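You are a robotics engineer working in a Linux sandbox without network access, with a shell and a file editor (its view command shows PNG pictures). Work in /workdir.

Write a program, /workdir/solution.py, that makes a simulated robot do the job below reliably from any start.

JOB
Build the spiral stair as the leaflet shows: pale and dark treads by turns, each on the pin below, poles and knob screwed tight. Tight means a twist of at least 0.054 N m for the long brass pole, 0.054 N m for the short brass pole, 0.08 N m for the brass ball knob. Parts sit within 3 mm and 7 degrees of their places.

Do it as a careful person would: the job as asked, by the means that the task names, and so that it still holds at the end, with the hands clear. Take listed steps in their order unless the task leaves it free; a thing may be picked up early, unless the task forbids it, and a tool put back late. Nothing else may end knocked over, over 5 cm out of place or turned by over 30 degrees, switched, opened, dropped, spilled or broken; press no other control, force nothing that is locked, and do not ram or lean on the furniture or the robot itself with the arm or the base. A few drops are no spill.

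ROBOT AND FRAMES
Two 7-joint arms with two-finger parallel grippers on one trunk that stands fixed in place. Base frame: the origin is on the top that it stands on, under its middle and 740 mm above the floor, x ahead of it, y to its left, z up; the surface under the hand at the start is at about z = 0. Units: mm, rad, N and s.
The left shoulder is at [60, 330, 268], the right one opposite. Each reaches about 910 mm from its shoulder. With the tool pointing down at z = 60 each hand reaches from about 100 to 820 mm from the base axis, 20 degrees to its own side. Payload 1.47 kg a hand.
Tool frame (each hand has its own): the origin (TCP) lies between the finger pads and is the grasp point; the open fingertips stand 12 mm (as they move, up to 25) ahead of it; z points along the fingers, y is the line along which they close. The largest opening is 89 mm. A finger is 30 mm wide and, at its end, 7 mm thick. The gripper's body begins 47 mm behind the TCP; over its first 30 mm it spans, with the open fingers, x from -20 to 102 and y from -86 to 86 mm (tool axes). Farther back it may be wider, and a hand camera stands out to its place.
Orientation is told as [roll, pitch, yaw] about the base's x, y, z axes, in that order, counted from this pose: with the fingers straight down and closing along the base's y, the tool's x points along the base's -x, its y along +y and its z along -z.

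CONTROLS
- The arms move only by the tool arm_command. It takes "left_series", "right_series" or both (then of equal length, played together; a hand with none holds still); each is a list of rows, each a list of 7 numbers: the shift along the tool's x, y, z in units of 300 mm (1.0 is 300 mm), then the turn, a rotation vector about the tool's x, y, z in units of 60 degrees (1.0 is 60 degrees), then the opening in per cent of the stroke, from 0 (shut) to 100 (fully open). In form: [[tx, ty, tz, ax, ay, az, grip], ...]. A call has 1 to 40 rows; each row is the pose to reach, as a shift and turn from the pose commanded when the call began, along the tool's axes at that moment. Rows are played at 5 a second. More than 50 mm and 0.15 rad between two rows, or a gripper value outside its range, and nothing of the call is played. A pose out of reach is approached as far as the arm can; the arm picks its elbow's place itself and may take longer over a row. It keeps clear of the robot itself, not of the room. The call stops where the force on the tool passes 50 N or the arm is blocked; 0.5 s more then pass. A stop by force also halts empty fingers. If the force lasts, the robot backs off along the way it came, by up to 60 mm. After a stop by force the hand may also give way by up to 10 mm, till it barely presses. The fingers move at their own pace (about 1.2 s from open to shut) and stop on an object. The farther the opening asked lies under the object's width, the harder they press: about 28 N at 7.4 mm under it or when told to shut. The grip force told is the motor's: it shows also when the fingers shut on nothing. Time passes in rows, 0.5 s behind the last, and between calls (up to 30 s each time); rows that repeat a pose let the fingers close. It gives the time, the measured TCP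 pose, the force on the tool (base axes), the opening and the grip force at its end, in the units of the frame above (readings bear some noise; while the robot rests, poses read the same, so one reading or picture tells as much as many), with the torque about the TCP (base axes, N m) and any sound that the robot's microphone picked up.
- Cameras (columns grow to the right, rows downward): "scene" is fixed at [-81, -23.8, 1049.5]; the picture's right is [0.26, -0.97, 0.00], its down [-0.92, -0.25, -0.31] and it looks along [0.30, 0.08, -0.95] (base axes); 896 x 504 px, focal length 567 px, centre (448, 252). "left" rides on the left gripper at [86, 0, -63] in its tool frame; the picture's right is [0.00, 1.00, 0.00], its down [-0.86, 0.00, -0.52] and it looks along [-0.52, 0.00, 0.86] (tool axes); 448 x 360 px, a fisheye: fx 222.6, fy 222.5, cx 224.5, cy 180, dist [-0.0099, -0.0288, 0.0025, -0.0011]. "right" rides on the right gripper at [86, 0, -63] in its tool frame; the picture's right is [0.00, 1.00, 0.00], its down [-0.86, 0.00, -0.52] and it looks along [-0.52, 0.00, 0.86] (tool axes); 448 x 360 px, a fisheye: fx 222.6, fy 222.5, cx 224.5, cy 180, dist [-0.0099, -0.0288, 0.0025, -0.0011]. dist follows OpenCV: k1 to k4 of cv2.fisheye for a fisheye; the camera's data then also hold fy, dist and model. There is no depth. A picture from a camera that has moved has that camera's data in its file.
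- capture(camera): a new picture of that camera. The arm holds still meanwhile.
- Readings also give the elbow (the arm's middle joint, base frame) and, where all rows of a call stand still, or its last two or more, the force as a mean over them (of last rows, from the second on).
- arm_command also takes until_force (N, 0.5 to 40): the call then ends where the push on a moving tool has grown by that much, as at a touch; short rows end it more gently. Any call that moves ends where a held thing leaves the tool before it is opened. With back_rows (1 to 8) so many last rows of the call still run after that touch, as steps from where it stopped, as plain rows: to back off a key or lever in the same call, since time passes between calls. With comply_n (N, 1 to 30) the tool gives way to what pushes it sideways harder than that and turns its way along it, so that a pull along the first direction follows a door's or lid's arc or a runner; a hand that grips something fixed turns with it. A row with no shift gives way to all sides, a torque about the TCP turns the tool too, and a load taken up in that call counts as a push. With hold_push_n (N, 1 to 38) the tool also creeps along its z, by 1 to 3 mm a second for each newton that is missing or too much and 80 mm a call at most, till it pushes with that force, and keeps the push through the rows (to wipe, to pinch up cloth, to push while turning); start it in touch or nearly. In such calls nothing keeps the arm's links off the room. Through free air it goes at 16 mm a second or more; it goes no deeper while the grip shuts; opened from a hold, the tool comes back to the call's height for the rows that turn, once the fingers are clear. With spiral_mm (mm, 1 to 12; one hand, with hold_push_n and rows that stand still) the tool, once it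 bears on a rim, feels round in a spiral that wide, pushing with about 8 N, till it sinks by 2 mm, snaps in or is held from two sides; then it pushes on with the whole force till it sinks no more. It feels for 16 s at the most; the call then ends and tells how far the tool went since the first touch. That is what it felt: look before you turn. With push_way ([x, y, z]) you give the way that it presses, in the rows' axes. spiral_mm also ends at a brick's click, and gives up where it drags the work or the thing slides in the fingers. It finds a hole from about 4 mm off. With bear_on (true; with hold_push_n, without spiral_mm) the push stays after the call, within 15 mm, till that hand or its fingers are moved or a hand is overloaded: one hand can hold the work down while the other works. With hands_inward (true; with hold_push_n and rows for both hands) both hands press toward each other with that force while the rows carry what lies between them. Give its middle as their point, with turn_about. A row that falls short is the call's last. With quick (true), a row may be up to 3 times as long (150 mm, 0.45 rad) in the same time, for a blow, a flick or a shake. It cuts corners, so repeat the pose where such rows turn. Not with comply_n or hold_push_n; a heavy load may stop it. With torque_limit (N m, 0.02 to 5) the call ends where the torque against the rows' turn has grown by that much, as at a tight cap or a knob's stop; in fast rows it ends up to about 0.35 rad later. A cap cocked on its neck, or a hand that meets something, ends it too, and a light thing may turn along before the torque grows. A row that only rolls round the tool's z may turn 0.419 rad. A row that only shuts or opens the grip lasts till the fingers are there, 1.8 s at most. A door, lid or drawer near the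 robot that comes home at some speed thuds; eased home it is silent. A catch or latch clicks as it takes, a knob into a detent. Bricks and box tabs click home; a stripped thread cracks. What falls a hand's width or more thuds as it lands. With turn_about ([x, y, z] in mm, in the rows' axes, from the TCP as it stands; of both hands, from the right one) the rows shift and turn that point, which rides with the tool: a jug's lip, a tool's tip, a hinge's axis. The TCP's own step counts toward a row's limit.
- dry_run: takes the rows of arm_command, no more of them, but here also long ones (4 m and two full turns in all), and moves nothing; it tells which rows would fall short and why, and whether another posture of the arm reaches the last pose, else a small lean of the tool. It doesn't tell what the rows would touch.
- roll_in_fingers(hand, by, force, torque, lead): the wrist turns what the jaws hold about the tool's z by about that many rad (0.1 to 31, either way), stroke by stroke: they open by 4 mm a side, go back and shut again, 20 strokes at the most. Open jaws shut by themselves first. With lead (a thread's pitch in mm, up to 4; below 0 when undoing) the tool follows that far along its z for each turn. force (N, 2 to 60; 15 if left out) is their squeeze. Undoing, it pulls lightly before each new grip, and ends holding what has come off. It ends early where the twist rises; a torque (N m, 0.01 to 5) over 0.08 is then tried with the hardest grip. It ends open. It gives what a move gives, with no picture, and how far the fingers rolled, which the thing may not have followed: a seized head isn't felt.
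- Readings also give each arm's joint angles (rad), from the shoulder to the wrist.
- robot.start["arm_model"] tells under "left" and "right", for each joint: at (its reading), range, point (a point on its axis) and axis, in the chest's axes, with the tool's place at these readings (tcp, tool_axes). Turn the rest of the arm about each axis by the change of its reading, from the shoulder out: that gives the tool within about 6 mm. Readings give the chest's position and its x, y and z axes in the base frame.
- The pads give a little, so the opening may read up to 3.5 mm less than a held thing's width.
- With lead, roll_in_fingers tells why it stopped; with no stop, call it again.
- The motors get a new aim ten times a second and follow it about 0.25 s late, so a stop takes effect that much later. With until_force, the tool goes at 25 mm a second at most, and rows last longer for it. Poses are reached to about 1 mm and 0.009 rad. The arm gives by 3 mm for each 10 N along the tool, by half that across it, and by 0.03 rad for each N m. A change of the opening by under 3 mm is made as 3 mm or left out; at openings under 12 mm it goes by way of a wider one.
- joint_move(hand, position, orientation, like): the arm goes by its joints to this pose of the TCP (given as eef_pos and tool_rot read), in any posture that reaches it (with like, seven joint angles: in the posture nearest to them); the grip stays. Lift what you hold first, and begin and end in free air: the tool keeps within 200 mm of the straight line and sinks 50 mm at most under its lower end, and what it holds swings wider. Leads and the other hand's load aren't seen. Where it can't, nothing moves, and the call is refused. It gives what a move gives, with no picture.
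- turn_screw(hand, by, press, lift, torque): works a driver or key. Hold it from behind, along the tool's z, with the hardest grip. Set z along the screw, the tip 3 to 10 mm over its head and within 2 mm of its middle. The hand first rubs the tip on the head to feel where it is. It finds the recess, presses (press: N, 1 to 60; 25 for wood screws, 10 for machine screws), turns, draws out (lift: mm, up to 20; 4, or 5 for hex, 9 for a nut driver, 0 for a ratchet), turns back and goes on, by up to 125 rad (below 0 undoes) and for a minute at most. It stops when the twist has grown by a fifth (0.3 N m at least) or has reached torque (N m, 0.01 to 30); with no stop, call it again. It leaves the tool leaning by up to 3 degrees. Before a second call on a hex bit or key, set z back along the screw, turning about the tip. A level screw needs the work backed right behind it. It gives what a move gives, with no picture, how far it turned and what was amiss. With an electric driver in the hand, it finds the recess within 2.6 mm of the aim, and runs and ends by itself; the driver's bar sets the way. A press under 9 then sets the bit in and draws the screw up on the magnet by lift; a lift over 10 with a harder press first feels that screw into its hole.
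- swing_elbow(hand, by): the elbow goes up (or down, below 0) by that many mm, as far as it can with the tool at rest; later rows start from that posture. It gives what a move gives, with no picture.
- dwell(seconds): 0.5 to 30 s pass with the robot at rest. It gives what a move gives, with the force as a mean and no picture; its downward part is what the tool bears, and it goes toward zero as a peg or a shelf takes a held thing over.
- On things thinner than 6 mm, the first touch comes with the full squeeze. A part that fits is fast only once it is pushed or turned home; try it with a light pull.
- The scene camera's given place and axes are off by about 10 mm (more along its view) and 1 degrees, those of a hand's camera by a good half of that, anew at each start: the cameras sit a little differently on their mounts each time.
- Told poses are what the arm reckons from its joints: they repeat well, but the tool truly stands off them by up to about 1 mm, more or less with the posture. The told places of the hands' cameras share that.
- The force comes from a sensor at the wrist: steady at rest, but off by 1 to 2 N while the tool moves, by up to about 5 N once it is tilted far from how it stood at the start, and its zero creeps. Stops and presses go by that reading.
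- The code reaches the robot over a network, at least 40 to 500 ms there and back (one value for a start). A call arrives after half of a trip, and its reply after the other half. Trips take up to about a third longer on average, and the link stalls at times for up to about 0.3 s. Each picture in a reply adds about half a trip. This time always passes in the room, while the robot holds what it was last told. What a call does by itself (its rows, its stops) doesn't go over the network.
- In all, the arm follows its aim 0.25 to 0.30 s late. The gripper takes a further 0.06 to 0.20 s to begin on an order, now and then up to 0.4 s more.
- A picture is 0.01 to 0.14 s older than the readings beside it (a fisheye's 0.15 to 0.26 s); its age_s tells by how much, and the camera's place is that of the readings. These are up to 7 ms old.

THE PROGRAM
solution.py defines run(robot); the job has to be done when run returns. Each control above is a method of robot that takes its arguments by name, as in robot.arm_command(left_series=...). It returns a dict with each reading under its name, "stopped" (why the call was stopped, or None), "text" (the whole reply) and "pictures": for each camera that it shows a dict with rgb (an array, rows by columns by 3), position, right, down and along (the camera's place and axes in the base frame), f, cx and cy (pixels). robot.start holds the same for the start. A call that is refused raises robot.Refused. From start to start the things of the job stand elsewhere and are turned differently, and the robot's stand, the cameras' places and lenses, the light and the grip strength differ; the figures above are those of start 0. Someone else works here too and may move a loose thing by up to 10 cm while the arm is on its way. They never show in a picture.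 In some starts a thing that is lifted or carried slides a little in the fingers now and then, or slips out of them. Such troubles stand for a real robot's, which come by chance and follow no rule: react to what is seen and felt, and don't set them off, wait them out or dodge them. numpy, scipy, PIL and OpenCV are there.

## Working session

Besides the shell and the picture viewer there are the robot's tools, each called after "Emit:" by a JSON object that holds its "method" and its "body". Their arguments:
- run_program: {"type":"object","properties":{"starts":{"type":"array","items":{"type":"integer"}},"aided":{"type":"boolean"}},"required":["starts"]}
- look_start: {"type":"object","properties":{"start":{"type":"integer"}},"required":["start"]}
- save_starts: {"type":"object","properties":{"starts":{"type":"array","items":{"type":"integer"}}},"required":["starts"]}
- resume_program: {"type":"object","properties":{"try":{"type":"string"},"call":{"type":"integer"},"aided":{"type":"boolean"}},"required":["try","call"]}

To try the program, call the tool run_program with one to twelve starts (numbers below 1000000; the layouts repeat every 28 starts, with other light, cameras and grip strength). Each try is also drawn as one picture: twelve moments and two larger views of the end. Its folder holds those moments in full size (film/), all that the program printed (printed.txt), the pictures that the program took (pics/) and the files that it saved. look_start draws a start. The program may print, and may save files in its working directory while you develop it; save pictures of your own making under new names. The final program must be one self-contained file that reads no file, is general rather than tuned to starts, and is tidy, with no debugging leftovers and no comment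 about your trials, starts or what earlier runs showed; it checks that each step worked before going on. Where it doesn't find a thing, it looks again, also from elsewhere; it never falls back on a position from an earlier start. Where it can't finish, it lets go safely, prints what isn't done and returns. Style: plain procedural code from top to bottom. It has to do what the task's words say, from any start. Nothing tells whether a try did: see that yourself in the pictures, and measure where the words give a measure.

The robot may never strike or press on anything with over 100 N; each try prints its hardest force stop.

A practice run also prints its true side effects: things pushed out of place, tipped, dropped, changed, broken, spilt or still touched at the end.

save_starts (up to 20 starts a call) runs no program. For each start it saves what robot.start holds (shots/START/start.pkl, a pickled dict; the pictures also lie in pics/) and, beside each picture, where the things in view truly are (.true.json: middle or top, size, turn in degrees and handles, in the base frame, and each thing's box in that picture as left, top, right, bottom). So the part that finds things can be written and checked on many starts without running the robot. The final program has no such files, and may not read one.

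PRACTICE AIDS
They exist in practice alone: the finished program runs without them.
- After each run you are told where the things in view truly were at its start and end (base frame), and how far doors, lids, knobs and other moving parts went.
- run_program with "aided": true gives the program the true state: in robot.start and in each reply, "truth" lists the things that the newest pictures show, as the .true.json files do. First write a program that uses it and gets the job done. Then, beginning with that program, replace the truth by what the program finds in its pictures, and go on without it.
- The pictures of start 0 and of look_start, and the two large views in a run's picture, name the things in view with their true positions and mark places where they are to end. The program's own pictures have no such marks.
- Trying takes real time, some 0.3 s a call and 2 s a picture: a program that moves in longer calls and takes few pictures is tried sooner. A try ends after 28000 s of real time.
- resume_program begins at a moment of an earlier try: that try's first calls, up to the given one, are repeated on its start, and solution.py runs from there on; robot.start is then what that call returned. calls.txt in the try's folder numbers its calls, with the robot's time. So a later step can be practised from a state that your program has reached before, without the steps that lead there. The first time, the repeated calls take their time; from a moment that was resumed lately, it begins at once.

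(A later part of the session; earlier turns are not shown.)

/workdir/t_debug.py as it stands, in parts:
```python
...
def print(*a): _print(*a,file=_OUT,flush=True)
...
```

Emit:
{"method": "run_program", "body": {"starts": [200,201,202,203,204,205,206,207,208,209,210,211]}}

```text
start 200: the program ran to its end; ended at 2122 s after 871 calls; force stops 0; side effects: none; picture: runs/048_start200/film.png
truly, at the start (base frame, mm): pale maple tread middle [217.0, -322.0, 42.0], turned 86.0 degrees; dark walnut tread middle [256.0, 78.0, 42.0], turned -15.0 degrees; pale maple tread middle [349.0, -217.0, 42.0], turned -100.0 degrees; dark walnut tread middle [514.0, 222.0, 42.0], turned -62.0 degrees; pale maple tread middle [461.0, 7.0, 42.0], turned 79.0 degrees; dark walnut tread middle [256.0, -222.0, 42.0], turned -15.0 degrees; pale maple tread middle [256.0, 178.0, 42.0], turned -15.0 degrees; dark walnut tread middle [361.0, -322.0, 42.0], turned -15.0 degrees; pale maple tread middle [460.0, -199.0, 42.0], turned 70.0 degrees; dark walnut tread middle [361.0, 178.0, 42.0], turned -15.0 degrees; pale maple tread middle [361.0, 78.0, 42.0], turned -15.0 degrees; railed landing middle [505.0, -376.0, 45.0], turned -52.0 degrees; long brass pole middle [438.0, 265.0, 74.0], turned 90.0 degrees; short brass pole middle [382.0, 265.0, 58.0], turned 90.0 degrees; brass ball knob middle [283.0, 309.0, 21.0], turned -155.0 degrees; stair leaflet middle [643.0, -92.0, 133.0], turned -89.0 degrees
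truly, at the end (base frame, mm): pale maple tread middle [351.0, -65.0, 206.0], turned 1.0 degrees; dark walnut tread middle [291.0, -80.0, 88.0], turned 149.0 degrees; pale maple tread middle [324.0, -49.0, 240.0], turned 61.0 degrees; dark walnut tread middle [340.0, -53.0, 223.0], turned 31.0 degrees; pale maple tread middle [296.0, -65.0, 71.0], turned 119.0 degrees; dark walnut tread middle [307.0, -108.0, 122.0], turned -150.0 degrees; pale maple tread middle [351.0, -97.0, 172.0], turned -59.0 degrees; dark walnut tread middle [339.0, -109.0, 156.0], turned -89.0 degrees; pale maple tread middle [323.0, -113.0, 139.0], turned -119.0 degrees; dark walnut tread middle [355.0, -81.0, 189.0], turned -29.0 degrees; pale maple tread middle [296.0, -96.0, 105.0], turned 180.0 degrees; railed landing middle [294.0, -53.0, 259.0], turned 91.0 degrees; short brass pole middle [323.0, -81.0, 206.0], turned 83.0 degrees; brass ball knob middle [323.0, -81.0, 261.0], turned 122.0 degrees; teal t-shirt middle [303.0, 445.0, 34.0], its own corners (two of the hem, then the upper outer ends) [[372.0, 445.0, 2.0], [316.0, 445.0, 1.0], [275.0, 539.0, 1.0], [362.0, 363.0, 5.0]], the middle of its top edge [212.0, 450.0, 2.0], 21% lying open; yellow duster middle [384.0, -595.0, 16.0], its own corners [[398.0, -622.0, 1.0], [309.0, -589.0, 1.0], [392.0, -646.0, 21.0], [520.0, -630.0, 1.0]], 28% lying open
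long pole is on
tread 1 is on
tread 2 is on
tread 3 is on
tread 4 is on
tread 5 is on
tread 6: it does not go on; lining it up again
tread 6: it does not go on
tread 6 is on
tread 7 is on
short pole is on
tread 8 is on
tread 9 is on
tread 10: the tread slipped out of the fingers
tread 10 is on
tread 11 is on
landing is on
knob is on

start 201: the program ran to its end; ended at 1836 s after 814 calls; force stops 0; side effects: none; picture: runs/048_start201/film.png
truly, at the start (base frame, mm): pale maple tread middle [256.0, -422.0, 42.0], turned -15.0 degrees; dark walnut tread middle [256.0, -22.0, 42.0], turned -15.0 degrees; pale maple tread middle [361.0, -322.0, 42.0], turned -15.0 degrees; dark walnut tread middle [517.0, 99.0, 42.0], turned 141.0 degrees; pale maple tread middle [480.0, -23.0, 42.0], turned -64.0 degrees; dark walnut tread middle [173.0, -314.0, 38.0], turned -59.0 degrees; pale maple tread middle [256.0, 78.0, 42.0], turned -15.0 degrees; dark walnut tread middle [361.0, -422.0, 42.0], turned -15.0 degrees; pale maple tread middle [466.0, -322.0, 42.0], turned -15.0 degrees; dark walnut tread middle [361.0, 78.0, 42.0], turned -15.0 degrees; pale maple tread middle [361.0, -22.0, 42.0], turned -15.0 degrees; railed landing middle [480.0, -465.0, 45.0], turned -47.0 degrees; long brass pole middle [438.0, 165.0, 74.0], turned 90.0 degrees; short brass pole middle [382.0, 165.0, 58.0], turned 90.0 degrees; brass ball knob middle [316.0, 183.0, 21.0], turned 176.0 degrees; slate plinth middle [325.0, -180.0, 29.0], turned -90.0 degrees
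truly, at the end (base frame, mm): pale maple tread middle [324.0, -147.0, 240.0], turned 61.0 degrees; dark walnut tread middle [292.0, -179.0, 88.0], turned 150.0 degrees; pale maple tread middle [352.0, -164.0, 206.0], turned 1.0 degrees; dark walnut tread middle [340.0, -152.0, 223.0], turned 31.0 degrees; pale maple tread middle [324.0, -211.0, 139.0], turned -119.0 degrees; dark walnut tread middle [340.0, -207.0, 156.0], turned -89.0 degrees; pale maple tread middle [297.0, -163.0, 71.0], turned 119.0 degrees; dark walnut tread middle [356.0, -180.0, 189.0], turned -29.0 degrees; pale maple tread middle [352.0, -195.0, 172.0], turned -59.0 degrees; dark walnut tread middle [308.0, -207.0, 122.0], turned -149.0 degrees; pale maple tread middle [296.0, -195.0, 105.0], turned -180.0 degrees; railed landing middle [295.0, -151.0, 259.0], turned 92.0 degrees; short brass pole middle [324.0, -180.0, 206.0], turned 91.0 degrees; brass ball knob middle [324.0, -180.0, 261.0], turned 177.0 degrees; teal t-shirt middle [303.0, 345.0, 34.0], its own corners (two of the hem, then the upper outer ends) [[372.0, 345.0, 2.0], [316.0, 345.0, 1.0], [275.0, 439.0, 1.0], [362.0, 263.0, 5.0]], the middle of its top edge [212.0, 350.0, 2.0], 21% lying open; yellow duster middle [384.0, -695.0, 16.0], its own corners [[398.0, -722.0, 1.0], [309.0, -689.0, 1.0], [392.0, -746.0, 21.0], [520.0, -730.0, 1.0]], 28% lying open
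long pole is on
tread 1 is on
tread 2 is on
tread 3 is on
tread 4: the tread slipped out of the fingers
tread 4 is on
tread 5 is on
tread 6 is on
tread 7: the tread slipped out of the fingers
tread 7 is on
short pole is on
tread 8 is on
tread 9 is on
tread 10: the tread slipped out of the fingers
tread 10 is on
tread 11: the tread slipped out of the fingers
tread 11 is on
landing is on
knob is on

start 202: the program ran to its end; ended at 1795 s after 799 calls; force stops 0; side effects: none; picture: runs/048_start202/film.png
truly, at the start (base frame, mm): pale maple tread middle [155.0, -214.0, 32.0], turned 84.0 degrees; dark walnut tread middle [256.0, 178.0, 42.0], turned -15.0 degrees; pale maple tread middle [361.0, -122.0, 42.0], turned -15.0 degrees; dark walnut tread middle [481.0, 283.0, 42.0], turned 174.0 degrees; pale maple tread middle [491.0, 70.0, 42.0], turned 93.0 degrees; dark walnut tread middle [174.0, -65.0, 38.0], turned 175.0 degrees; pale maple tread middle [256.0, 278.0, 42.0], turned -15.0 degrees; dark walnut tread middle [326.0, -229.0, 42.0], turned -59.0 degrees; pale maple tread middle [470.0, -62.0, 42.0], turned 42.0 degrees; dark walnut tread middle [361.0, 278.0, 42.0], turned -15.0 degrees; pale maple tread middle [362.0, 167.0, 42.0], turned -3.0 degrees; railed landing middle [440.0, -252.0, 45.0], turned -175.0 degrees; long brass pole middle [438.0, 365.0, 74.0], turned 90.0 degrees; short brass pole middle [382.0, 365.0, 58.0], turned 90.0 degrees; brass ball knob middle [274.0, 352.0, 21.0], turned -123.0 degrees; teal t-shirt middle [303.0, 545.0, 34.0], its own corners (two of the hem, then the upper outer ends) [[372.0, 545.0, 2.0], [316.0, 545.0, 1.0], [275.0, 639.0, 1.0], [362.0, 463.0, 5.0]], the middle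 of its top edge [212.0, 550.0, 2.0], 21% lying open
truly, at the end (base frame, mm): pale maple tread middle [325.0, 52.0, 240.0], turned 60.0 degrees; dark walnut tread middle [308.0, -8.0, 122.0], turned -150.0 degrees; pale maple tread middle [297.0, 36.0, 71.0], turned 119.0 degrees; dark walnut tread middle [341.0, 47.0, 223.0], turned 29.0 degrees; pale maple tread middle [352.0, 3.0, 172.0], turned -60.0 degrees; dark walnut tread middle [292.0, 20.0, 88.0], turned 149.0 degrees; pale maple tread middle [352.0, 34.0, 206.0], turned 0.0 degrees; dark walnut tread middle [340.0, -8.0, 156.0], turned -90.0 degrees; pale maple tread middle [296.0, 4.0, 105.0], turned 180.0 degrees; dark walnut tread middle [356.0, 19.0, 189.0], turned -30.0 degrees; pale maple tread middle [324.0, -12.0, 139.0], turned -120.0 degrees; railed landing middle [295.0, 48.0, 259.0], turned 90.0 degrees; short brass pole middle [324.0, 19.0, 206.0], turned 76.0 degrees; brass ball knob middle [324.0, 19.0, 261.0], turned 130.0 degrees; teal t-shirt middle [303.0, 545.0, 34.0], its own corners (two of the hem, then the upper outer ends) [[372.0, 545.0, 2.0], [316.0, 545.0, 1.0], [275.0, 639.0, 1.0], [362.0, 463.0, 5.0]], the middle of its top edge [212.0, 550.0, 2.0], 21% lying open; yellow duster middle [384.0, -495.0, 16.0], its own corners [[398.0, -522.0, 1.0], [309.0, -489.0, 1.0], [392.0, -546.0, 21.0], [520.0, -530.0, 1.0]], 28% lying open
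long pole is on
tread 1 is on
tread 2 is on
tread 3 is on
tread 4: it is no longer where it was
tread 4 is on
tread 5 is on
tread 6 is on
tread 7 is on
short pole is on
tread 8: the tread slipped out of the fingers
tread 8 is on
tread 9 is on
tread 10: the tread slipped out of the fingers
tread 10 is on
tread 11 is on
landing is on
knob is on

start 203: the program ran to its end; ended at 1905 s after 736 calls; force stops 0; side effects: none; picture: runs/048_start203/film.png
truly, at the start (base frame, mm): pale maple tread middle [231.0, -290.0, 42.0], turned 107.0 degrees; dark walnut tread middle [256.0, 128.0, 42.0], turned -15.0 degrees; pale maple tread middle [361.0, -172.0, 42.0], turned -15.0 degrees; dark walnut tread middle [487.0, 251.0, 42.0], turned -95.0 degrees; pale maple tread middle [465.0, 57.0, 42.0], turned 13.0 degrees; dark walnut tread middle [156.0, -108.0, 32.0], turned 69.0 degrees; pale maple tread middle [249.0, 256.0, 42.0], turned 67.0 degrees; dark walnut tread middle [361.0, -272.0, 42.0], turned -15.0 degrees; pale maple tread middle [466.0, -172.0, 42.0], turned -15.0 degrees; dark walnut tread middle [389.0, 266.0, 42.0], turned -179.0 degrees; pale maple tread middle [361.0, 128.0, 42.0], turned -15.0 degrees; railed landing middle [474.0, -274.0, 45.0], turned -35.0 degrees; long brass pole middle [438.0, 315.0, 74.0], turned 90.0 degrees; short brass pole middle [382.0, 315.0, 58.0], turned 90.0 degrees; brass ball knob middle [272.0, 343.0, 21.0], turned -53.0 degrees; stair leaflet middle [639.0, -30.0, 133.0], turned -90.0 degrees
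truly, at the end (base frame, mm): pale maple tread middle [353.0, -14.0, 206.0], turned 0.0 degrees; dark walnut tread middle [293.0, -29.0, 88.0], turned 149.0 degrees; pale maple tread middle [297.0, -13.0, 71.0], turned 119.0 degrees; dark walnut tread middle [308.0, -57.0, 122.0], turned -150.0 degrees; pale maple tread middle [325.0, 3.0, 240.0], turned 61.0 degrees; dark walnut tread middle [340.0, -57.0, 156.0], turned -90.0 degrees; pale maple tread middle [352.0, -46.0, 172.0], turned -61.0 degrees; dark walnut tread middle [356.0, -30.0, 189.0], turned -31.0 degrees; pale maple tread middle [324.0, -61.0, 139.0], turned -120.0 degrees; dark walnut tread middle [341.0, -2.0, 223.0], turned 30.0 degrees; pale maple tread middle [297.0, -45.0, 105.0], turned 179.0 degrees; railed landing middle [296.0, -1.0, 259.0], turned 91.0 degrees; short brass pole middle [325.0, -29.0, 206.0], turned 92.0 degrees; brass ball knob middle [325.0, -29.0, 261.0], turned 174.0 degrees; teal t-shirt middle [304.0, 495.0, 34.0], its own corners (two of the hem, then the upper outer ends) [[373.0, 495.0, 2.0], [316.0, 495.0, 1.0], [275.0, 589.0, 1.0], [363.0, 413.0, 5.0]], the middle of its top edge [213.0, 500.0, 2.0], 21% lying open; yellow duster middle [384.0, -545.0, 16.0], its own corners [[398.0, -573.0, 1.0], [309.0, -539.0, 1.0], [391.0, -596.0, 21.0], [520.0, -580.0, 1.0]], 28% lying open
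long pole is on
tread 1: the tread slipped out of the fingers
tread 1 is on
tread 2 is on
tread 3 is on
tread 4 is on
tread 5 is on
tread 6 is on
tread 7 is on
short pole is on
tread 8: it is no longer where it was
tread 8 is on
tread 9 is on
tread 10 is on
tread 11 is on
landing is on
knob is on

start 204: the program ran to its end; ended at 1628 s after 699 calls; force stops 0; side effects: none; picture: runs/048_start204/film.png
truly, at the start (base frame, mm): pale maple tread middle [179.0, -322.0, 38.0], turned 93.0 degrees; dark walnut tread middle [278.0, 77.0, 42.0], turned 99.0 degrees; pale maple tread middle [363.0, -220.0, 42.0], turned 113.0 degrees; dark walnut tread middle [525.0, 230.0, 42.0], turned 45.0 degrees; pale maple tread middle [455.0, 79.0, 42.0], turned 173.0 degrees; dark walnut tread middle [206.0, -217.0, 42.0], turned 35.0 degrees; pale maple tread middle [256.0, 178.0, 42.0], turned -15.0 degrees; dark walnut tread middle [317.0, -316.0, 42.0], turned 11.0 degrees; pale maple tread middle [466.0, -222.0, 42.0], turned -15.0 degrees; dark walnut tread middle [388.0, 170.0, 42.0], turned -88.0 degrees; pale maple tread middle [360.0, 76.0, 42.0], turned -89.0 degrees; railed landing middle [474.0, -324.0, 45.0], turned -35.0 degrees; long brass pole middle [438.0, 265.0, 74.0], turned 90.0 degrees; short brass pole middle [382.0, 265.0, 58.0], turned 90.0 degrees; brass ball knob middle [265.0, 248.0, 21.0], turned -108.0 degrees; slate plinth middle [325.0, -80.0, 29.0], turned -90.0 degrees
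truly, at the end (base frame, mm): pale maple tread middle [325.0, -47.0, 240.0], turned 60.0 degrees; dark walnut tread middle [308.0, -107.0, 122.0], turned -150.0 degrees; pale maple tread middle [297.0, -63.0, 71.0], turned 119.0 degrees; dark walnut tread middle [293.0, -79.0, 88.0], turned 149.0 degrees; pale maple tread middle [353.0, -64.0, 206.0], turned 0.0 degrees; dark walnut tread middle [340.0, -107.0, 156.0], turned -90.0 degrees; pale maple tread middle [352.0, -96.0, 172.0], turned -60.0 degrees; dark walnut tread middle [341.0, -52.0, 223.0], turned 30.0 degrees; pale maple tread middle [297.0, -95.0, 105.0], turned 179.0 degrees; dark walnut tread middle [357.0, -80.0, 189.0], turned -30.0 degrees; pale maple tread middle [324.0, -111.0, 139.0], turned -120.0 degrees; railed landing middle [296.0, -51.0, 259.0], turned 90.0 degrees; short brass pole middle [324.0, -80.0, 206.0], turned 78.0 degrees; brass ball knob middle [324.0, -79.0, 261.0], turned 165.0 degrees; teal t-shirt middle [304.0, 445.0, 34.0], its own corners (two of the hem, then the upper outer ends) [[373.0, 445.0, 2.0], [316.0, 445.0, 1.0], [275.0, 539.0, 1.0], [363.0, 363.0, 5.0]], the middle of its top edge [213.0, 450.0, 2.0], 21% lying open; yellow duster middle [384.0, -595.0, 16.0], its own corners [[398.0, -623.0, 1.0], [309.0, -589.0, 1.0], [391.0, -646.0, 21.0], [520.0, -630.0, 1.0]], 28% lying open
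long pole is on
tread 1 is on
tread 2 is on
tread 3 is on
tread 4 is on
tread 5 is on
tread 6 is on
tread 7: the tread slipped out of the fingers
tread 7 is on
short pole is on
tread 8 is on
tread 9 is on
tread 10 is on
tread 11 is on
landing is on
knob is on

start 205: the program ran to its end; ended at 1741 s after 730 calls; force stops 0; side effects: none; picture: runs/048_start205/film.png
truly, at the start (base frame, mm): pale maple tread middle [254.0, -353.0, 42.0], turned -174.0 degrees; dark walnut tread middle [153.0, 18.0, 32.0], turned 53.0 degrees; pale maple tread middle [361.0, -222.0, 42.0], turned -15.0 degrees; dark walnut tread middle [466.0, 178.0, 42.0], turned -15.0 degrees; pale maple tread middle [479.0, -31.0, 42.0], turned 81.0 degrees; dark walnut tread middle [156.0, -186.0, 32.0], turned 55.0 degrees; pale maple tread middle [256.0, 178.0, 42.0], turned -15.0 degrees; dark walnut tread middle [361.0, -322.0, 42.0], turned -15.0 degrees; pale maple tread middle [458.0, -166.0, 42.0], turned 101.0 degrees; dark walnut tread middle [361.0, 178.0, 42.0], turned -15.0 degrees; pale maple tread middle [361.0, 78.0, 42.0], turned -15.0 degrees; railed landing middle [474.0, -323.0, 45.0], turned -35.0 degrees; long brass pole middle [438.0, 265.0, 74.0], turned 90.0 degrees; short brass pole middle [382.0, 265.0, 58.0], turned 90.0 degrees; brass ball knob middle [269.0, 260.0, 21.0], turned -8.0 degrees; slate plinth middle [325.0, -80.0, 29.0], turned -90.0 degrees
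truly, at the end (base frame, mm): pale maple tread middle [353.0, -95.0, 172.0], turned -59.0 degrees; dark walnut tread middle [293.0, -79.0, 88.0], turned 150.0 degrees; pale maple tread middle [297.0, -95.0, 105.0], turned -180.0 degrees; dark walnut tread middle [357.0, -80.0, 189.0], turned -29.0 degrees; pale maple tread middle [325.0, -47.0, 240.0], turned 61.0 degrees; dark walnut tread middle [309.0, -107.0, 122.0], turned -149.0 degrees; pale maple tread middle [353.0, -64.0, 206.0], turned 0.0 degrees; dark walnut tread middle [341.0, -51.0, 223.0], turned 30.0 degrees; pale maple tread middle [325.0, -111.0, 139.0], turned -119.0 degrees; dark walnut tread middle [341.0, -107.0, 156.0], turned -89.0 degrees; pale maple tread middle [298.0, -63.0, 71.0], turned 120.0 degrees; railed landing middle [296.0, -51.0, 259.0], turned 91.0 degrees; short brass pole middle [325.0, -79.0, 206.0], turned 71.0 degrees; brass ball knob middle [325.0, -79.0, 261.0], turned 133.0 degrees; teal t-shirt middle [303.0, 445.0, 34.0], its own corners (two of the hem, then the upper outer ends) [[372.0, 445.0, 2.0], [316.0, 445.0, 1.0], [275.0, 539.0, 1.0], [362.0, 363.0, 5.0]], the middle of its top edge [212.0, 450.0, 2.0], 21% lying open; yellow duster middle [384.0, -595.0, 16.0], its own corners [[398.0, -622.0, 1.0], [309.0, -589.0, 1.0], [392.0, -646.0, 21.0], [520.0, -630.0, 1.0]], 28% lying open
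long pole is on
tread 1 is on
tread 2: something is in the fingers' way
tread 2 is on
tread 3 is on
tread 4 is on
tread 5 is on
tread 6: it is no longer where it was
tread 6 is on
tread 7 is on
short pole is on
tread 8 is on
tread 9 is on
tread 10 is on
tread 11 is on
landing is on
knob is on

start 206: the program ran to its end; ended at 1836 s after 794 calls; force stops 0; side effects: none; picture: runs/048_start206/film.png
truly, at the start (base frame, mm): pale maple tread middle [256.0, -222.0, 42.0], turned -15.0 degrees; dark walnut tread middle [256.0, 178.0, 42.0], turned -15.0 degrees; pale maple tread middle [361.0, -122.0, 42.0], turned -15.0 degrees; dark walnut tread middle [466.0, 278.0, 42.0], turned -15.0 degrees; pale maple tread middle [466.0, 178.0, 42.0], turned -15.0 degrees; dark walnut tread middle [213.0, -124.0, 42.0], turned 23.0 degrees; pale maple tread middle [267.0, 273.0, 42.0], turned 92.0 degrees; dark walnut tread middle [361.0, -222.0, 42.0], turned -15.0 degrees; pale maple tread middle [477.0, -51.0, 42.0], turned 59.0 degrees; dark walnut tread middle [361.0, 278.0, 42.0], turned -15.0 degrees; pale maple tread middle [361.0, 178.0, 42.0], turned -15.0 degrees; railed landing middle [468.0, -208.0, 45.0], turned -90.0 degrees; long brass pole middle [438.0, 365.0, 74.0], turned 90.0 degrees; short brass pole middle [382.0, 365.0, 58.0], turned 90.0 degrees; brass ball knob middle [313.0, 382.0, 21.0], turned -113.0 degrees; stair leaflet middle [643.0, -55.0, 133.0], turned -90.0 degrees
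truly, at the end (base frame, mm): pale maple tread middle [325.0, 53.0, 240.0], turned 62.0 degrees; dark walnut tread middle [293.0, 21.0, 88.0], turned 150.0 degrees; pale maple tread middle [297.0, 37.0, 71.0], turned 120.0 degrees; dark walnut tread middle [341.0, 49.0, 223.0], turned 32.0 degrees; pale maple tread middle [353.0, 5.0, 172.0], turned -59.0 degrees; dark walnut tread middle [309.0, -7.0, 122.0], turned -149.0 degrees; pale maple tread middle [352.0, 37.0, 206.0], turned 1.0 degrees; dark walnut tread middle [341.0, -7.0, 156.0], turned -89.0 degrees; pale maple tread middle [325.0, -11.0, 139.0], turned -119.0 degrees; dark walnut tread middle [357.0, 21.0, 189.0], turned -29.0 degrees; pale maple tread middle [297.0, 5.0, 105.0], turned -180.0 degrees; railed landing middle [295.0, 49.0, 259.0], turned 92.0 degrees; short brass pole middle [325.0, 21.0, 206.0], turned 66.0 degrees; brass ball knob middle [325.0, 21.0, 261.0], turned 160.0 degrees; teal t-shirt middle [304.0, 545.0, 34.0], its own corners (two of the hem, then the upper outer ends) [[373.0, 545.0, 2.0], [316.0, 545.0, 1.0], [275.0, 639.0, 1.0], [363.0, 463.0, 5.0]], the middle of its top edge [213.0, 550.0, 2.0], 21% lying open; yellow duster middle [384.0, -495.0, 16.0], its own corners [[398.0, -523.0, 1.0], [309.0, -489.0, 1.0], [391.0, -546.0, 21.0], [520.0, -530.0, 1.0]], 28% lying open
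long pole is on
tread 1 is on
tread 2 is on
tread 3: the tread slipped out of the fingers
tread 3 is on
tread 4: the tread slipped out of the fingers
tread 4 is on
tread 5 is on
tread 6 is on
tread 7 is on
short pole is on
tread 8 is on
tread 9 is on
tread 10 is on
tread 11 is on
landing is on
knob is on

start 207: the program ran to its end; ended at 2003 s after 895 calls; force stops 0; side effects: none; picture: runs/048_start207/film.png
truly, at the start (base frame, mm): pale maple tread middle [196.0, -281.0, 42.0], turned -42.0 degrees; dark walnut tread middle [206.0, 128.0, 42.0], turned -15.0 degrees; pale maple tread middle [311.0, -172.0, 42.0], turned -15.0 degrees; dark walnut tread middle [416.0, 228.0, 42.0], turned -15.0 degrees; pale maple tread middle [421.0, 5.0, 42.0], turned 129.0 degrees; dark walnut tread middle [107.0, -168.0, 32.0], turned -13.0 degrees; pale maple tread middle [206.0, 228.0, 42.0], turned -15.0 degrees; dark walnut tread middle [311.0, -272.0, 42.0], turned -15.0 degrees; pale maple tread middle [412.0, -160.0, 42.0], turned 97.0 degrees; dark walnut tread middle [311.0, 228.0, 42.0], turned -15.0 degrees; pale maple tread middle [353.0, 112.0, 42.0], turned 30.0 degrees; railed landing middle [394.0, -384.0, 45.0], turned 140.0 degrees; long brass pole middle [388.0, 315.0, 74.0], turned 90.0 degrees; short brass pole middle [332.0, 315.0, 58.0], turned 90.0 degrees; brass ball knob middle [274.0, 313.0, 21.0], turned 23.0 degrees; stair leaflet middle [594.0, -25.0, 133.0], turned -90.0 degrees
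truly, at the end (base frame, mm): pale maple tread middle [276.0, 4.0, 240.0], turned 61.0 degrees; dark walnut tread middle [258.0, -56.0, 122.0], turned -150.0 degrees; pale maple tread middle [247.0, -44.0, 105.0], turned 179.0 degrees; dark walnut tread middle [307.0, -29.0, 189.0], turned -30.0 degrees; pale maple tread middle [303.0, -45.0, 172.0], turned -60.0 degrees; dark walnut tread middle [243.0, -28.0, 88.0], turned 149.0 degrees; pale maple tread middle [303.0, -13.0, 206.0], turned 0.0 degrees; dark walnut tread middle [291.0, -1.0, 223.0], turned 30.0 degrees; pale maple tread middle [274.0, -61.0, 139.0], turned -120.0 degrees; dark walnut tread middle [291.0, -57.0, 156.0], turned -90.0 degrees; pale maple tread middle [248.0, -12.0, 71.0], turned 119.0 degrees; railed landing middle [246.0, 0.0, 259.0], turned 91.0 degrees; short brass pole middle [275.0, -29.0, 206.0], turned 75.0 degrees; brass ball knob middle [275.0, -29.0, 261.0], turned -174.0 degrees; teal t-shirt middle [254.0, 495.0, 34.0], its own corners (two of the hem, then the upper outer ends) [[323.0, 495.0, 2.0], [266.0, 495.0, 1.0], [225.0, 589.0, 1.0], [313.0, 413.0, 5.0]], the middle of its top edge [163.0, 500.0, 2.0], 21% lying open; yellow duster middle [334.0, -545.0, 16.0], its own corners [[348.0, -573.0, 1.0], [259.0, -539.0, 1.0], [341.0, -596.0, 21.0], [470.0, -580.0, 1.0]], 28% lying open
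long pole is on
tread 1: the tread slipped out of the fingers
tread 1: the tread slipped out of the fingers
tread 1 is on
tread 2 is on
tread 3 is on
tread 4: the tread slipped out of the fingers
tread 4 is on
tread 5: the tread slipped out of the fingers
tread 5 is on
tread 6: it is no longer where it was
tread 6 is on
tread 7 is on
short pole is on
tread 8 is on
tread 9 is on
tread 10 is on
tread 11 is on
landing is on
knob is on

start 208: the program ran to its end; ended at 1712 s after 701 calls; force stops 0; side effects: none; picture: runs/048_start208/film.png
truly, at the start (base frame, mm): pale maple tread middle [227.0, -333.0, 42.0], turned 23.0 degrees; dark walnut tread middle [256.0, 78.0, 42.0], turned -15.0 degrees; pale maple tread middle [361.0, -222.0, 42.0], turned -15.0 degrees; dark walnut tread middle [466.0, 178.0, 42.0], turned -15.0 degrees; pale maple tread middle [472.0, 2.0, 42.0], turned 146.0 degrees; dark walnut tread middle [252.0, -217.0, 42.0], turned -165.0 degrees; pale maple tread middle [256.0, 178.0, 42.0], turned -15.0 degrees; dark walnut tread middle [361.0, -322.0, 42.0], turned -15.0 degrees; pale maple tread middle [465.0, -132.0, 42.0], turned -122.0 degrees; dark walnut tread middle [361.0, 178.0, 42.0], turned -15.0 degrees; pale maple tread middle [361.0, 78.0, 42.0], turned -15.0 degrees; railed landing middle [471.0, -381.0, 45.0], turned 158.0 degrees; long brass pole middle [438.0, 265.0, 74.0], turned 90.0 degrees; short brass pole middle [382.0, 265.0, 58.0], turned 90.0 degrees; brass ball knob middle [342.0, 251.0, 21.0], turned 111.0 degrees; stair leaflet middle [633.0, -52.0, 133.0], turned -90.0 degrees
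truly, at the end (base frame, mm): pale maple tread middle [324.0, -47.0, 240.0], turned 61.0 degrees; dark walnut tread middle [292.0, -80.0, 88.0], turned 150.0 degrees; pale maple tread middle [352.0, -96.0, 172.0], turned -59.0 degrees; dark walnut tread middle [356.0, -80.0, 189.0], turned -29.0 degrees; pale maple tread middle [352.0, -64.0, 206.0], turned 1.0 degrees; dark walnut tread middle [308.0, -108.0, 122.0], turned -149.0 degrees; pale maple tread middle [324.0, -112.0, 139.0], turned -119.0 degrees; dark walnut tread middle [340.0, -52.0, 223.0], turned 31.0 degrees; dark walnut tread middle [340.0, -108.0, 156.0], turned -89.0 degrees; pale maple tread middle [296.0, -96.0, 105.0], turned -180.0 degrees; railed landing middle [295.0, -52.0, 259.0], turned 92.0 degrees; short brass pole middle [324.0, -80.0, 206.0], turned 74.0 degrees; brass ball knob middle [324.0, -80.0, 261.0], turned 174.0 degrees; teal t-shirt middle [304.0, 445.0, 34.0], its own corners (two of the hem, then the upper outer ends) [[373.0, 445.0, 2.0], [316.0, 445.0, 1.0], [275.0, 539.0, 1.0], [363.0, 363.0, 5.0]], the middle of its top edge [213.0, 450.0, 2.0], 21% lying open; yellow duster middle [384.0, -595.0, 16.0], its own corners [[398.0, -623.0, 1.0], [309.0, -589.0, 1.0], [391.0, -646.0, 21.0], [520.0, -630.0, 1.0]], 28% lying open
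long pole is on
tread 1 is on
tread 2 is on
tread 3 is on
tread 4 is on
tread 5 is on
tread 6 is on
tread 7 is on
short pole is on
tread 8 is on
tread 9 is on
tread 10 is on
tread 11 is on
landing is on
knob is on

start 209: the program ran to its end; ended at 1704 s after 698 calls; force stops 0; side effects: none; picture: runs/048_start209/film.png
truly, at the start (base frame, mm): dark walnut tread middle [117.0, 54.0, 37.0], turned -79.0 degrees; pale maple tread middle [311.0, -172.0, 42.0], turned -15.0 degrees; dark walnut tread middle [416.0, 228.0, 42.0], turned -15.0 degrees; pale maple tread middle [419.0, 115.0, 42.0], turned 99.0 degrees; dark walnut tread middle [114.0, -132.0, 38.0], turned -45.0 degrees; pale maple tread middle [224.0, 166.0, 42.0], turned -88.0 degrees; dark walnut tread middle [311.0, -272.0, 42.0], turned -15.0 degrees; pale maple tread middle [416.0, -172.0, 42.0], turned -15.0 degrees; dark walnut tread middle [311.0, 228.0, 42.0], turned -15.0 degrees; pale maple tread middle [311.0, 128.0, 42.0], turned -15.0 degrees; railed landing middle [424.0, -273.0, 45.0], turned -35.0 degrees; long brass pole middle [388.0, 315.0, 74.0], turned 90.0 degrees; short brass pole middle [332.0, 315.0, 58.0], turned 90.0 degrees; brass ball knob middle [211.0, 346.0, 21.0], turned -138.0 degrees; stair leaflet middle [589.0, -30.0, 133.0], turned -90.0 degrees; stair job board middle [310.0, -30.0, 16.0], turned -90.0 degrees
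truly, at the end (base frame, mm): pale maple tread middle [275.0, 2.0, 240.0], turned 59.0 degrees; dark walnut tread middle [306.0, -32.0, 189.0], turned -31.0 degrees; pale maple tread middle [247.0, -14.0, 71.0], turned 119.0 degrees; dark walnut tread middle [289.0, -59.0, 156.0], turned -91.0 degrees; pale maple tread middle [301.0, -47.0, 172.0], turned -61.0 degrees; dark walnut tread middle [242.0, -30.0, 88.0], turned 149.0 degrees; pale maple tread middle [302.0, -16.0, 206.0], turned -1.0 degrees; dark walnut tread middle [291.0, -3.0, 223.0], turned 29.0 degrees; pale maple tread middle [273.0, -62.0, 139.0], turned -121.0 degrees; dark walnut tread middle [257.0, -58.0, 122.0], turned -151.0 degrees; pale maple tread middle [246.0, -46.0, 105.0], turned 179.0 degrees; railed landing middle [246.0, -1.0, 259.0], turned 89.0 degrees; short brass pole middle [274.0, -31.0, 206.0], turned 71.0 degrees; brass ball knob middle [274.0, -31.0, 261.0], turned 143.0 degrees; teal t-shirt middle [253.0, 495.0, 34.0], its own corners (two of the hem, then the upper outer ends) [[322.0, 495.0, 2.0], [266.0, 495.0, 1.0], [225.0, 589.0, 1.0], [312.0, 413.0, 5.0]], the middle of its top edge [162.0, 500.0, 2.0], 21% lying open; yellow duster middle [334.0, -545.0, 16.0], its own corners [[348.0, -572.0, 1.0], [259.0, -539.0, 1.0], [342.0, -596.0, 21.0], [470.0, -580.0, 1.0]], 28% lying open
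long pole is on
tread 1 is on
tread 2 is on
tread 3: it is no longer where it was
tread 3 is on
tread 4 is on
tread 5 is on
tread 6 is on
tread 7 is on
short pole is on
tread 8 is on
tread 9 is on
tread 10 is on
tread 11 is on
landing is on
knob is on

start 210: the program ran to its end; ended at 1964 s after 857 calls; force stops 0; side effects: none; picture: runs/048_start210/film.png
truly, at the start (base frame, mm): pale maple tread middle [256.0, -322.0, 42.0], turned -15.0 degrees; dark walnut tread middle [256.0, 78.0, 42.0], turned -15.0 degrees; pale maple tread middle [361.0, -222.0, 42.0], turned -15.0 degrees; dark walnut tread middle [466.0, 178.0, 42.0], turned -15.0 degrees; pale maple tread middle [467.0, 52.0, 42.0], turned -154.0 degrees; dark walnut tread middle [256.0, -222.0, 42.0], turned -15.0 degrees; pale maple tread middle [256.0, 178.0, 42.0], turned -15.0 degrees; dark walnut tread middle [361.0, -322.0, 42.0], turned -15.0 degrees; pale maple tread middle [488.0, -119.0, 42.0], turned -107.0 degrees; dark walnut tread middle [367.0, 162.0, 42.0], turned 0.0 degrees; pale maple tread middle [361.0, 78.0, 42.0], turned -15.0 degrees; railed landing middle [478.0, -335.0, 45.0], turned -2.0 degrees; long brass pole middle [438.0, 265.0, 74.0], turned 90.0 degrees; short brass pole middle [382.0, 265.0, 58.0], turned 90.0 degrees; brass ball knob middle [337.0, 309.0, 21.0], turned 118.0 degrees; slate plinth middle [325.0, -80.0, 29.0], turned -90.0 degrees
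truly, at the end (base frame, mm): pale maple tread middle [325.0, -47.0, 240.0], turned 61.0 degrees; dark walnut tread middle [293.0, -79.0, 88.0], turned 150.0 degrees; pale maple tread middle [353.0, -64.0, 206.0], turned 0.0 degrees; dark walnut tread middle [341.0, -107.0, 156.0], turned -89.0 degrees; pale maple tread middle [325.0, -112.0, 139.0], turned -119.0 degrees; dark walnut tread middle [357.0, -80.0, 189.0], turned -30.0 degrees; pale maple tread middle [353.0, -96.0, 172.0], turned -59.0 degrees; dark walnut tread middle [341.0, -52.0, 223.0], turned 30.0 degrees; pale maple tread middle [298.0, -64.0, 71.0], turned 119.0 degrees; dark walnut tread middle [309.0, -107.0, 122.0], turned -149.0 degrees; pale maple tread middle [298.0, -95.0, 105.0], turned 180.0 degrees; railed landing middle [296.0, -51.0, 259.0], turned 91.0 degrees; short brass pole middle [325.0, -80.0, 206.0], turned 68.0 degrees; brass ball knob middle [325.0, -80.0, 261.0], turned -173.0 degrees; teal t-shirt middle [304.0, 445.0, 34.0], its own corners (two of the hem, then the upper outer ends) [[373.0, 445.0, 2.0], [316.0, 445.0, 1.0], [275.0, 539.0, 1.0], [363.0, 363.0, 5.0]], the middle of its top edge [213.0, 450.0, 2.0], 21% lying open; yellow duster middle [384.0, -595.0, 16.0], its own corners [[398.0, -623.0, 1.0], [309.0, -589.0, 1.0], [391.0, -646.0, 21.0], [520.0, -630.0, 1.0]], 28% lying open
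long pole is on
tread 1: it has slid so that the hand would meet the pole; lining it up again
tread 1: it has slid so that the hand would meet the pole
tread 1 is on
tread 2 is on
tread 3 is on
tread 4 is on
tread 5: it does not go on; lining it up again
tread 5 is on
tread 6 is on
tread 7 is on
short pole is on
tread 8 is on
tread 9 is on
tread 10 is on
tread 11: the tread slipped out of the fingers
tread 11: the tread slipped out of the fingers
tread 11 is on
landing is on
knob is on

start 211: the program ran to its end; ended at 1911 s after 709 calls; force stops 0; side effects: none; picture: runs/048_start211/film.png
truly, at the start (base frame, mm): pale maple tread middle [151.0, -215.0, 34.0], turned 28.0 degrees; dark walnut tread middle [260.0, 170.0, 42.0], turned 107.0 degrees; pale maple tread middle [361.0, -122.0, 42.0], turned -15.0 degrees; dark walnut tread middle [466.0, 278.0, 42.0], turned -15.0 degrees; pale maple tread middle [465.0, 102.0, 42.0], turned 110.0 degrees; dark walnut tread middle [202.0, -117.0, 42.0], turned 80.0 degrees; pale maple tread middle [256.0, 278.0, 42.0], turned -15.0 degrees; dark walnut tread middle [337.0, -231.0, 42.0], turned 148.0 degrees; pale maple tread middle [466.0, -122.0, 42.0], turned -15.0 degrees; dark walnut tread middle [361.0, 278.0, 42.0], turned -15.0 degrees; pale maple tread middle [361.0, 178.0, 42.0], turned -15.0 degrees; railed landing middle [478.0, -268.0, 45.0], turned 26.0 degrees; long brass pole middle [438.0, 365.0, 74.0], turned 90.0 degrees; short brass pole middle [382.0, 365.0, 58.0], turned 90.0 degrees; brass ball knob middle [290.0, 365.0, 26.0], turned 90.0 degrees; teal t-shirt middle [303.0, 545.0, 34.0], its own corners (two of the hem, then the upper outer ends) [[372.0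, 545.0, 2.0], [316.0, 545.0, 1.0], [275.0, 639.0, 1.0], [362.0, 463.0, 5.0]], the middle of its top edge [212.0, 550.0, 2.0], 21% lying open
truly, at the end (base frame, mm): pale maple tread middle [325.0, 56.0, 240.0], turned 59.0 degrees; dark walnut tread middle [339.0, -4.0, 156.0], turned -91.0 degrees; pale maple tread middle [297.0, 41.0, 71.0], turned 118.0 degrees; dark walnut tread middle [341.0, 51.0, 223.0], turned 29.0 degrees; pale maple tread middle [351.0, 7.0, 172.0], turned -61.0 degrees; dark walnut tread middle [292.0, 25.0, 88.0], turned 148.0 degrees; pale maple tread middle [353.0, 39.0, 206.0], turned -1.0 degrees; dark walnut tread middle [307.0, -3.0, 122.0], turned -151.0 degrees; pale maple tread middle [296.0, 9.0, 105.0], turned 179.0 degrees; dark walnut tread middle [356.0, 23.0, 189.0], turned -31.0 degrees; pale maple tread middle [323.0, -8.0, 139.0], turned -121.0 degrees; railed landing middle [296.0, 53.0, 259.0], turned 89.0 degrees; short brass pole middle [324.0, 24.0, 206.0], turned 85.0 degrees; brass ball knob middle [324.0, 24.0, 261.0], turned 75.0 degrees; teal t-shirt middle [303.0, 545.0, 34.0], its own corners (two of the hem, then the upper outer ends) [[372.0, 545.0, 2.0], [316.0, 545.0, 1.0], [275.0, 639.0, 1.0], [362.0, 463.0, 5.0]], the middle of its top edge [212.0, 550.0, 2.0], 21% lying open; yellow duster middle [384.0, -495.0, 16.0], its own corners [[398.0, -522.0, 1.0], [309.0, -489.0, 1.0], [392.0, -546.0, 21.0], [520.0, -530.0, 1.0]], 28% lying open
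long pole is on
tread 1 is on
tread 2 is on
tread 3 is on
tread 4 is on
tread 5 is on
tread 6 is on
tread 7: the tread slipped out of the fingers
tread 7 is on
short pole is on
tread 8 is on
tread 9 is on
tread 10 is on
tread 11 is on
landing is on
knob is on
```

View /workdir/runs/048_start208/film.png

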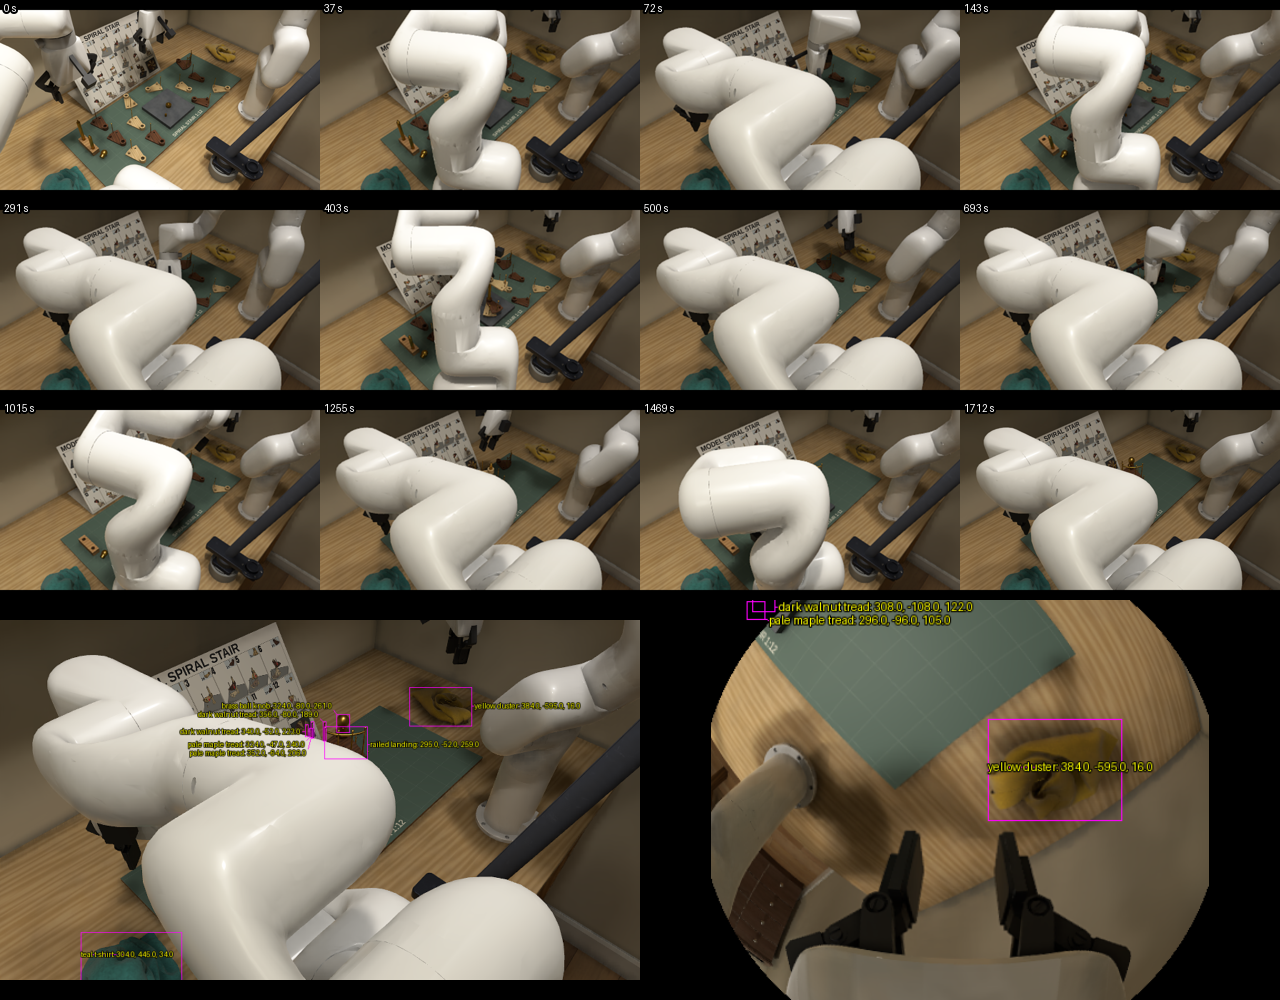

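View /workdir/runs/048_start211/film.png

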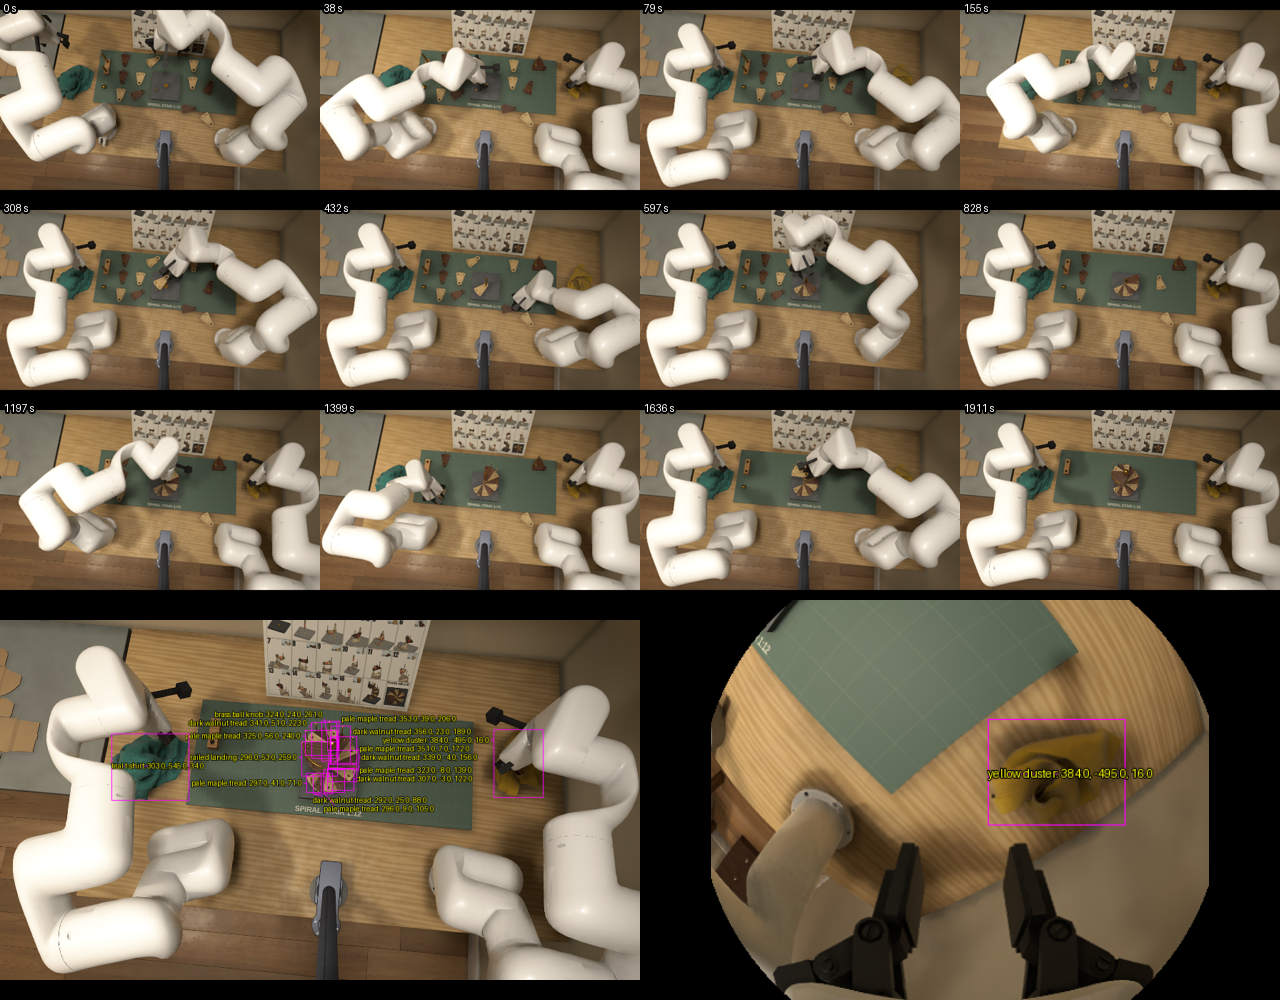

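```bash
cd /workdir; grep -c slipped runs/048_*/printed.txt; ls runs/048_start211 runs/048_start211/film; ls runs/048_start211/pics | wc -l; ls runs/048_start211/pics | head -8; ls runs/048_start208/pics | tail -12; cat pl.py
```

```text
runs/048_start200/printed.txt:1
runs/048_start201/printed.txt:4
runs/048_start202/printed.txt:2
runs/048_start203/printed.txt:1
runs/048_start204/printed.txt:1
runs/048_start205/printed.txt:0
runs/048_start206/printed.txt:2
runs/048_start207/printed.txt:4
runs/048_start208/printed.txt:0
runs/048_start209/printed.txt:0
runs/048_start210/printed.txt:2
runs/048_start211/printed.txt:1
runs/048_start211:
calls.txt
film
film.png
pics
printed.txt
solution.py

runs/048_start211/film:
00_0s.png
01_38s.png
02_79s.png
03_155s.png
04_308s.png
05_432s.png
06_597s.png
07_828s.png
08_1197s.png
09_1399s.png
10_1636s.png
11_1911s.png
200
000_left.json
000_left.png
000_right.json
000_right.png
000_scene.json
000_scene.png
003_right.json
003_right.png
693_left.json
693_left.png
702_left.json
702_left.png
711_left.json
711_left.png
721_left.json
721_left.png
732_left.json
732_left.png
741_left.json
741_left.png
import pickle,numpy as np,glob,sys
for d in sorted(sum((glob.glob(f'runs/{r}_*') for r in sys.argv[1:]),[])):
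    L=pickle.load(open(d+'/log.pkl','rb')); step='start'; last=None; s=''; off={}
    for e in L:
        if e['where'][0]=='step': step=e['where'][1]
        for t in e.get('truth') or []:
            if 'plinth' in t['name']:
                c=(*t['centre'][:2],t['yaw'])
                if last is None: first=c; last=c
                if c!=last: s+=f" | {step}{'*' if 'line_up' in e['where'] or 'pick_up' in e['where'] or 'tour' in e['where'] else ''} {np.subtract(c,first).astype(int).tolist()}"
                last=c
            a=e['state']['arms'][e['hand']]
            if 'line_up' in e['where'] and a['held'] and 'pole' in a['held'] and a['held'][:4] in t['name'] and 'brass' in t['name']:
                s+=f" <{a['held'][:1]} x{((np.array(t['centre'])-a['pose'][0])@a['pose'][1])[0]:.1f}>"
    print(d[5:],s)
```

```bash
cd /workdir && python - <<'E'
from PIL import Image
import glob
fs=sorted(glob.glob('runs/048_start208/pics/*_left.png')+glob.glob('runs/048_start208/pics/*_right.png'))
print([f.split('/')[-1] for f in fs[-14:]])
pick=fs[-12:]
W=Image.new('RGB',(448*4,360*3))
for i,f in enumerate(pick): W.paste(Image.open(f),(448*(i%4),360*(i//4)))
W.save('/tmp/v.png')
E
```

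```text
['606_right.png', '612_right.png', '622_right.png', '630_right.png', '639_right.png', '680_right.png', '683_right.png', '687_right.png', '693_left.png', '702_left.png', '711_left.png', '721_left.png', '732_left.png', '741_left.png']
```

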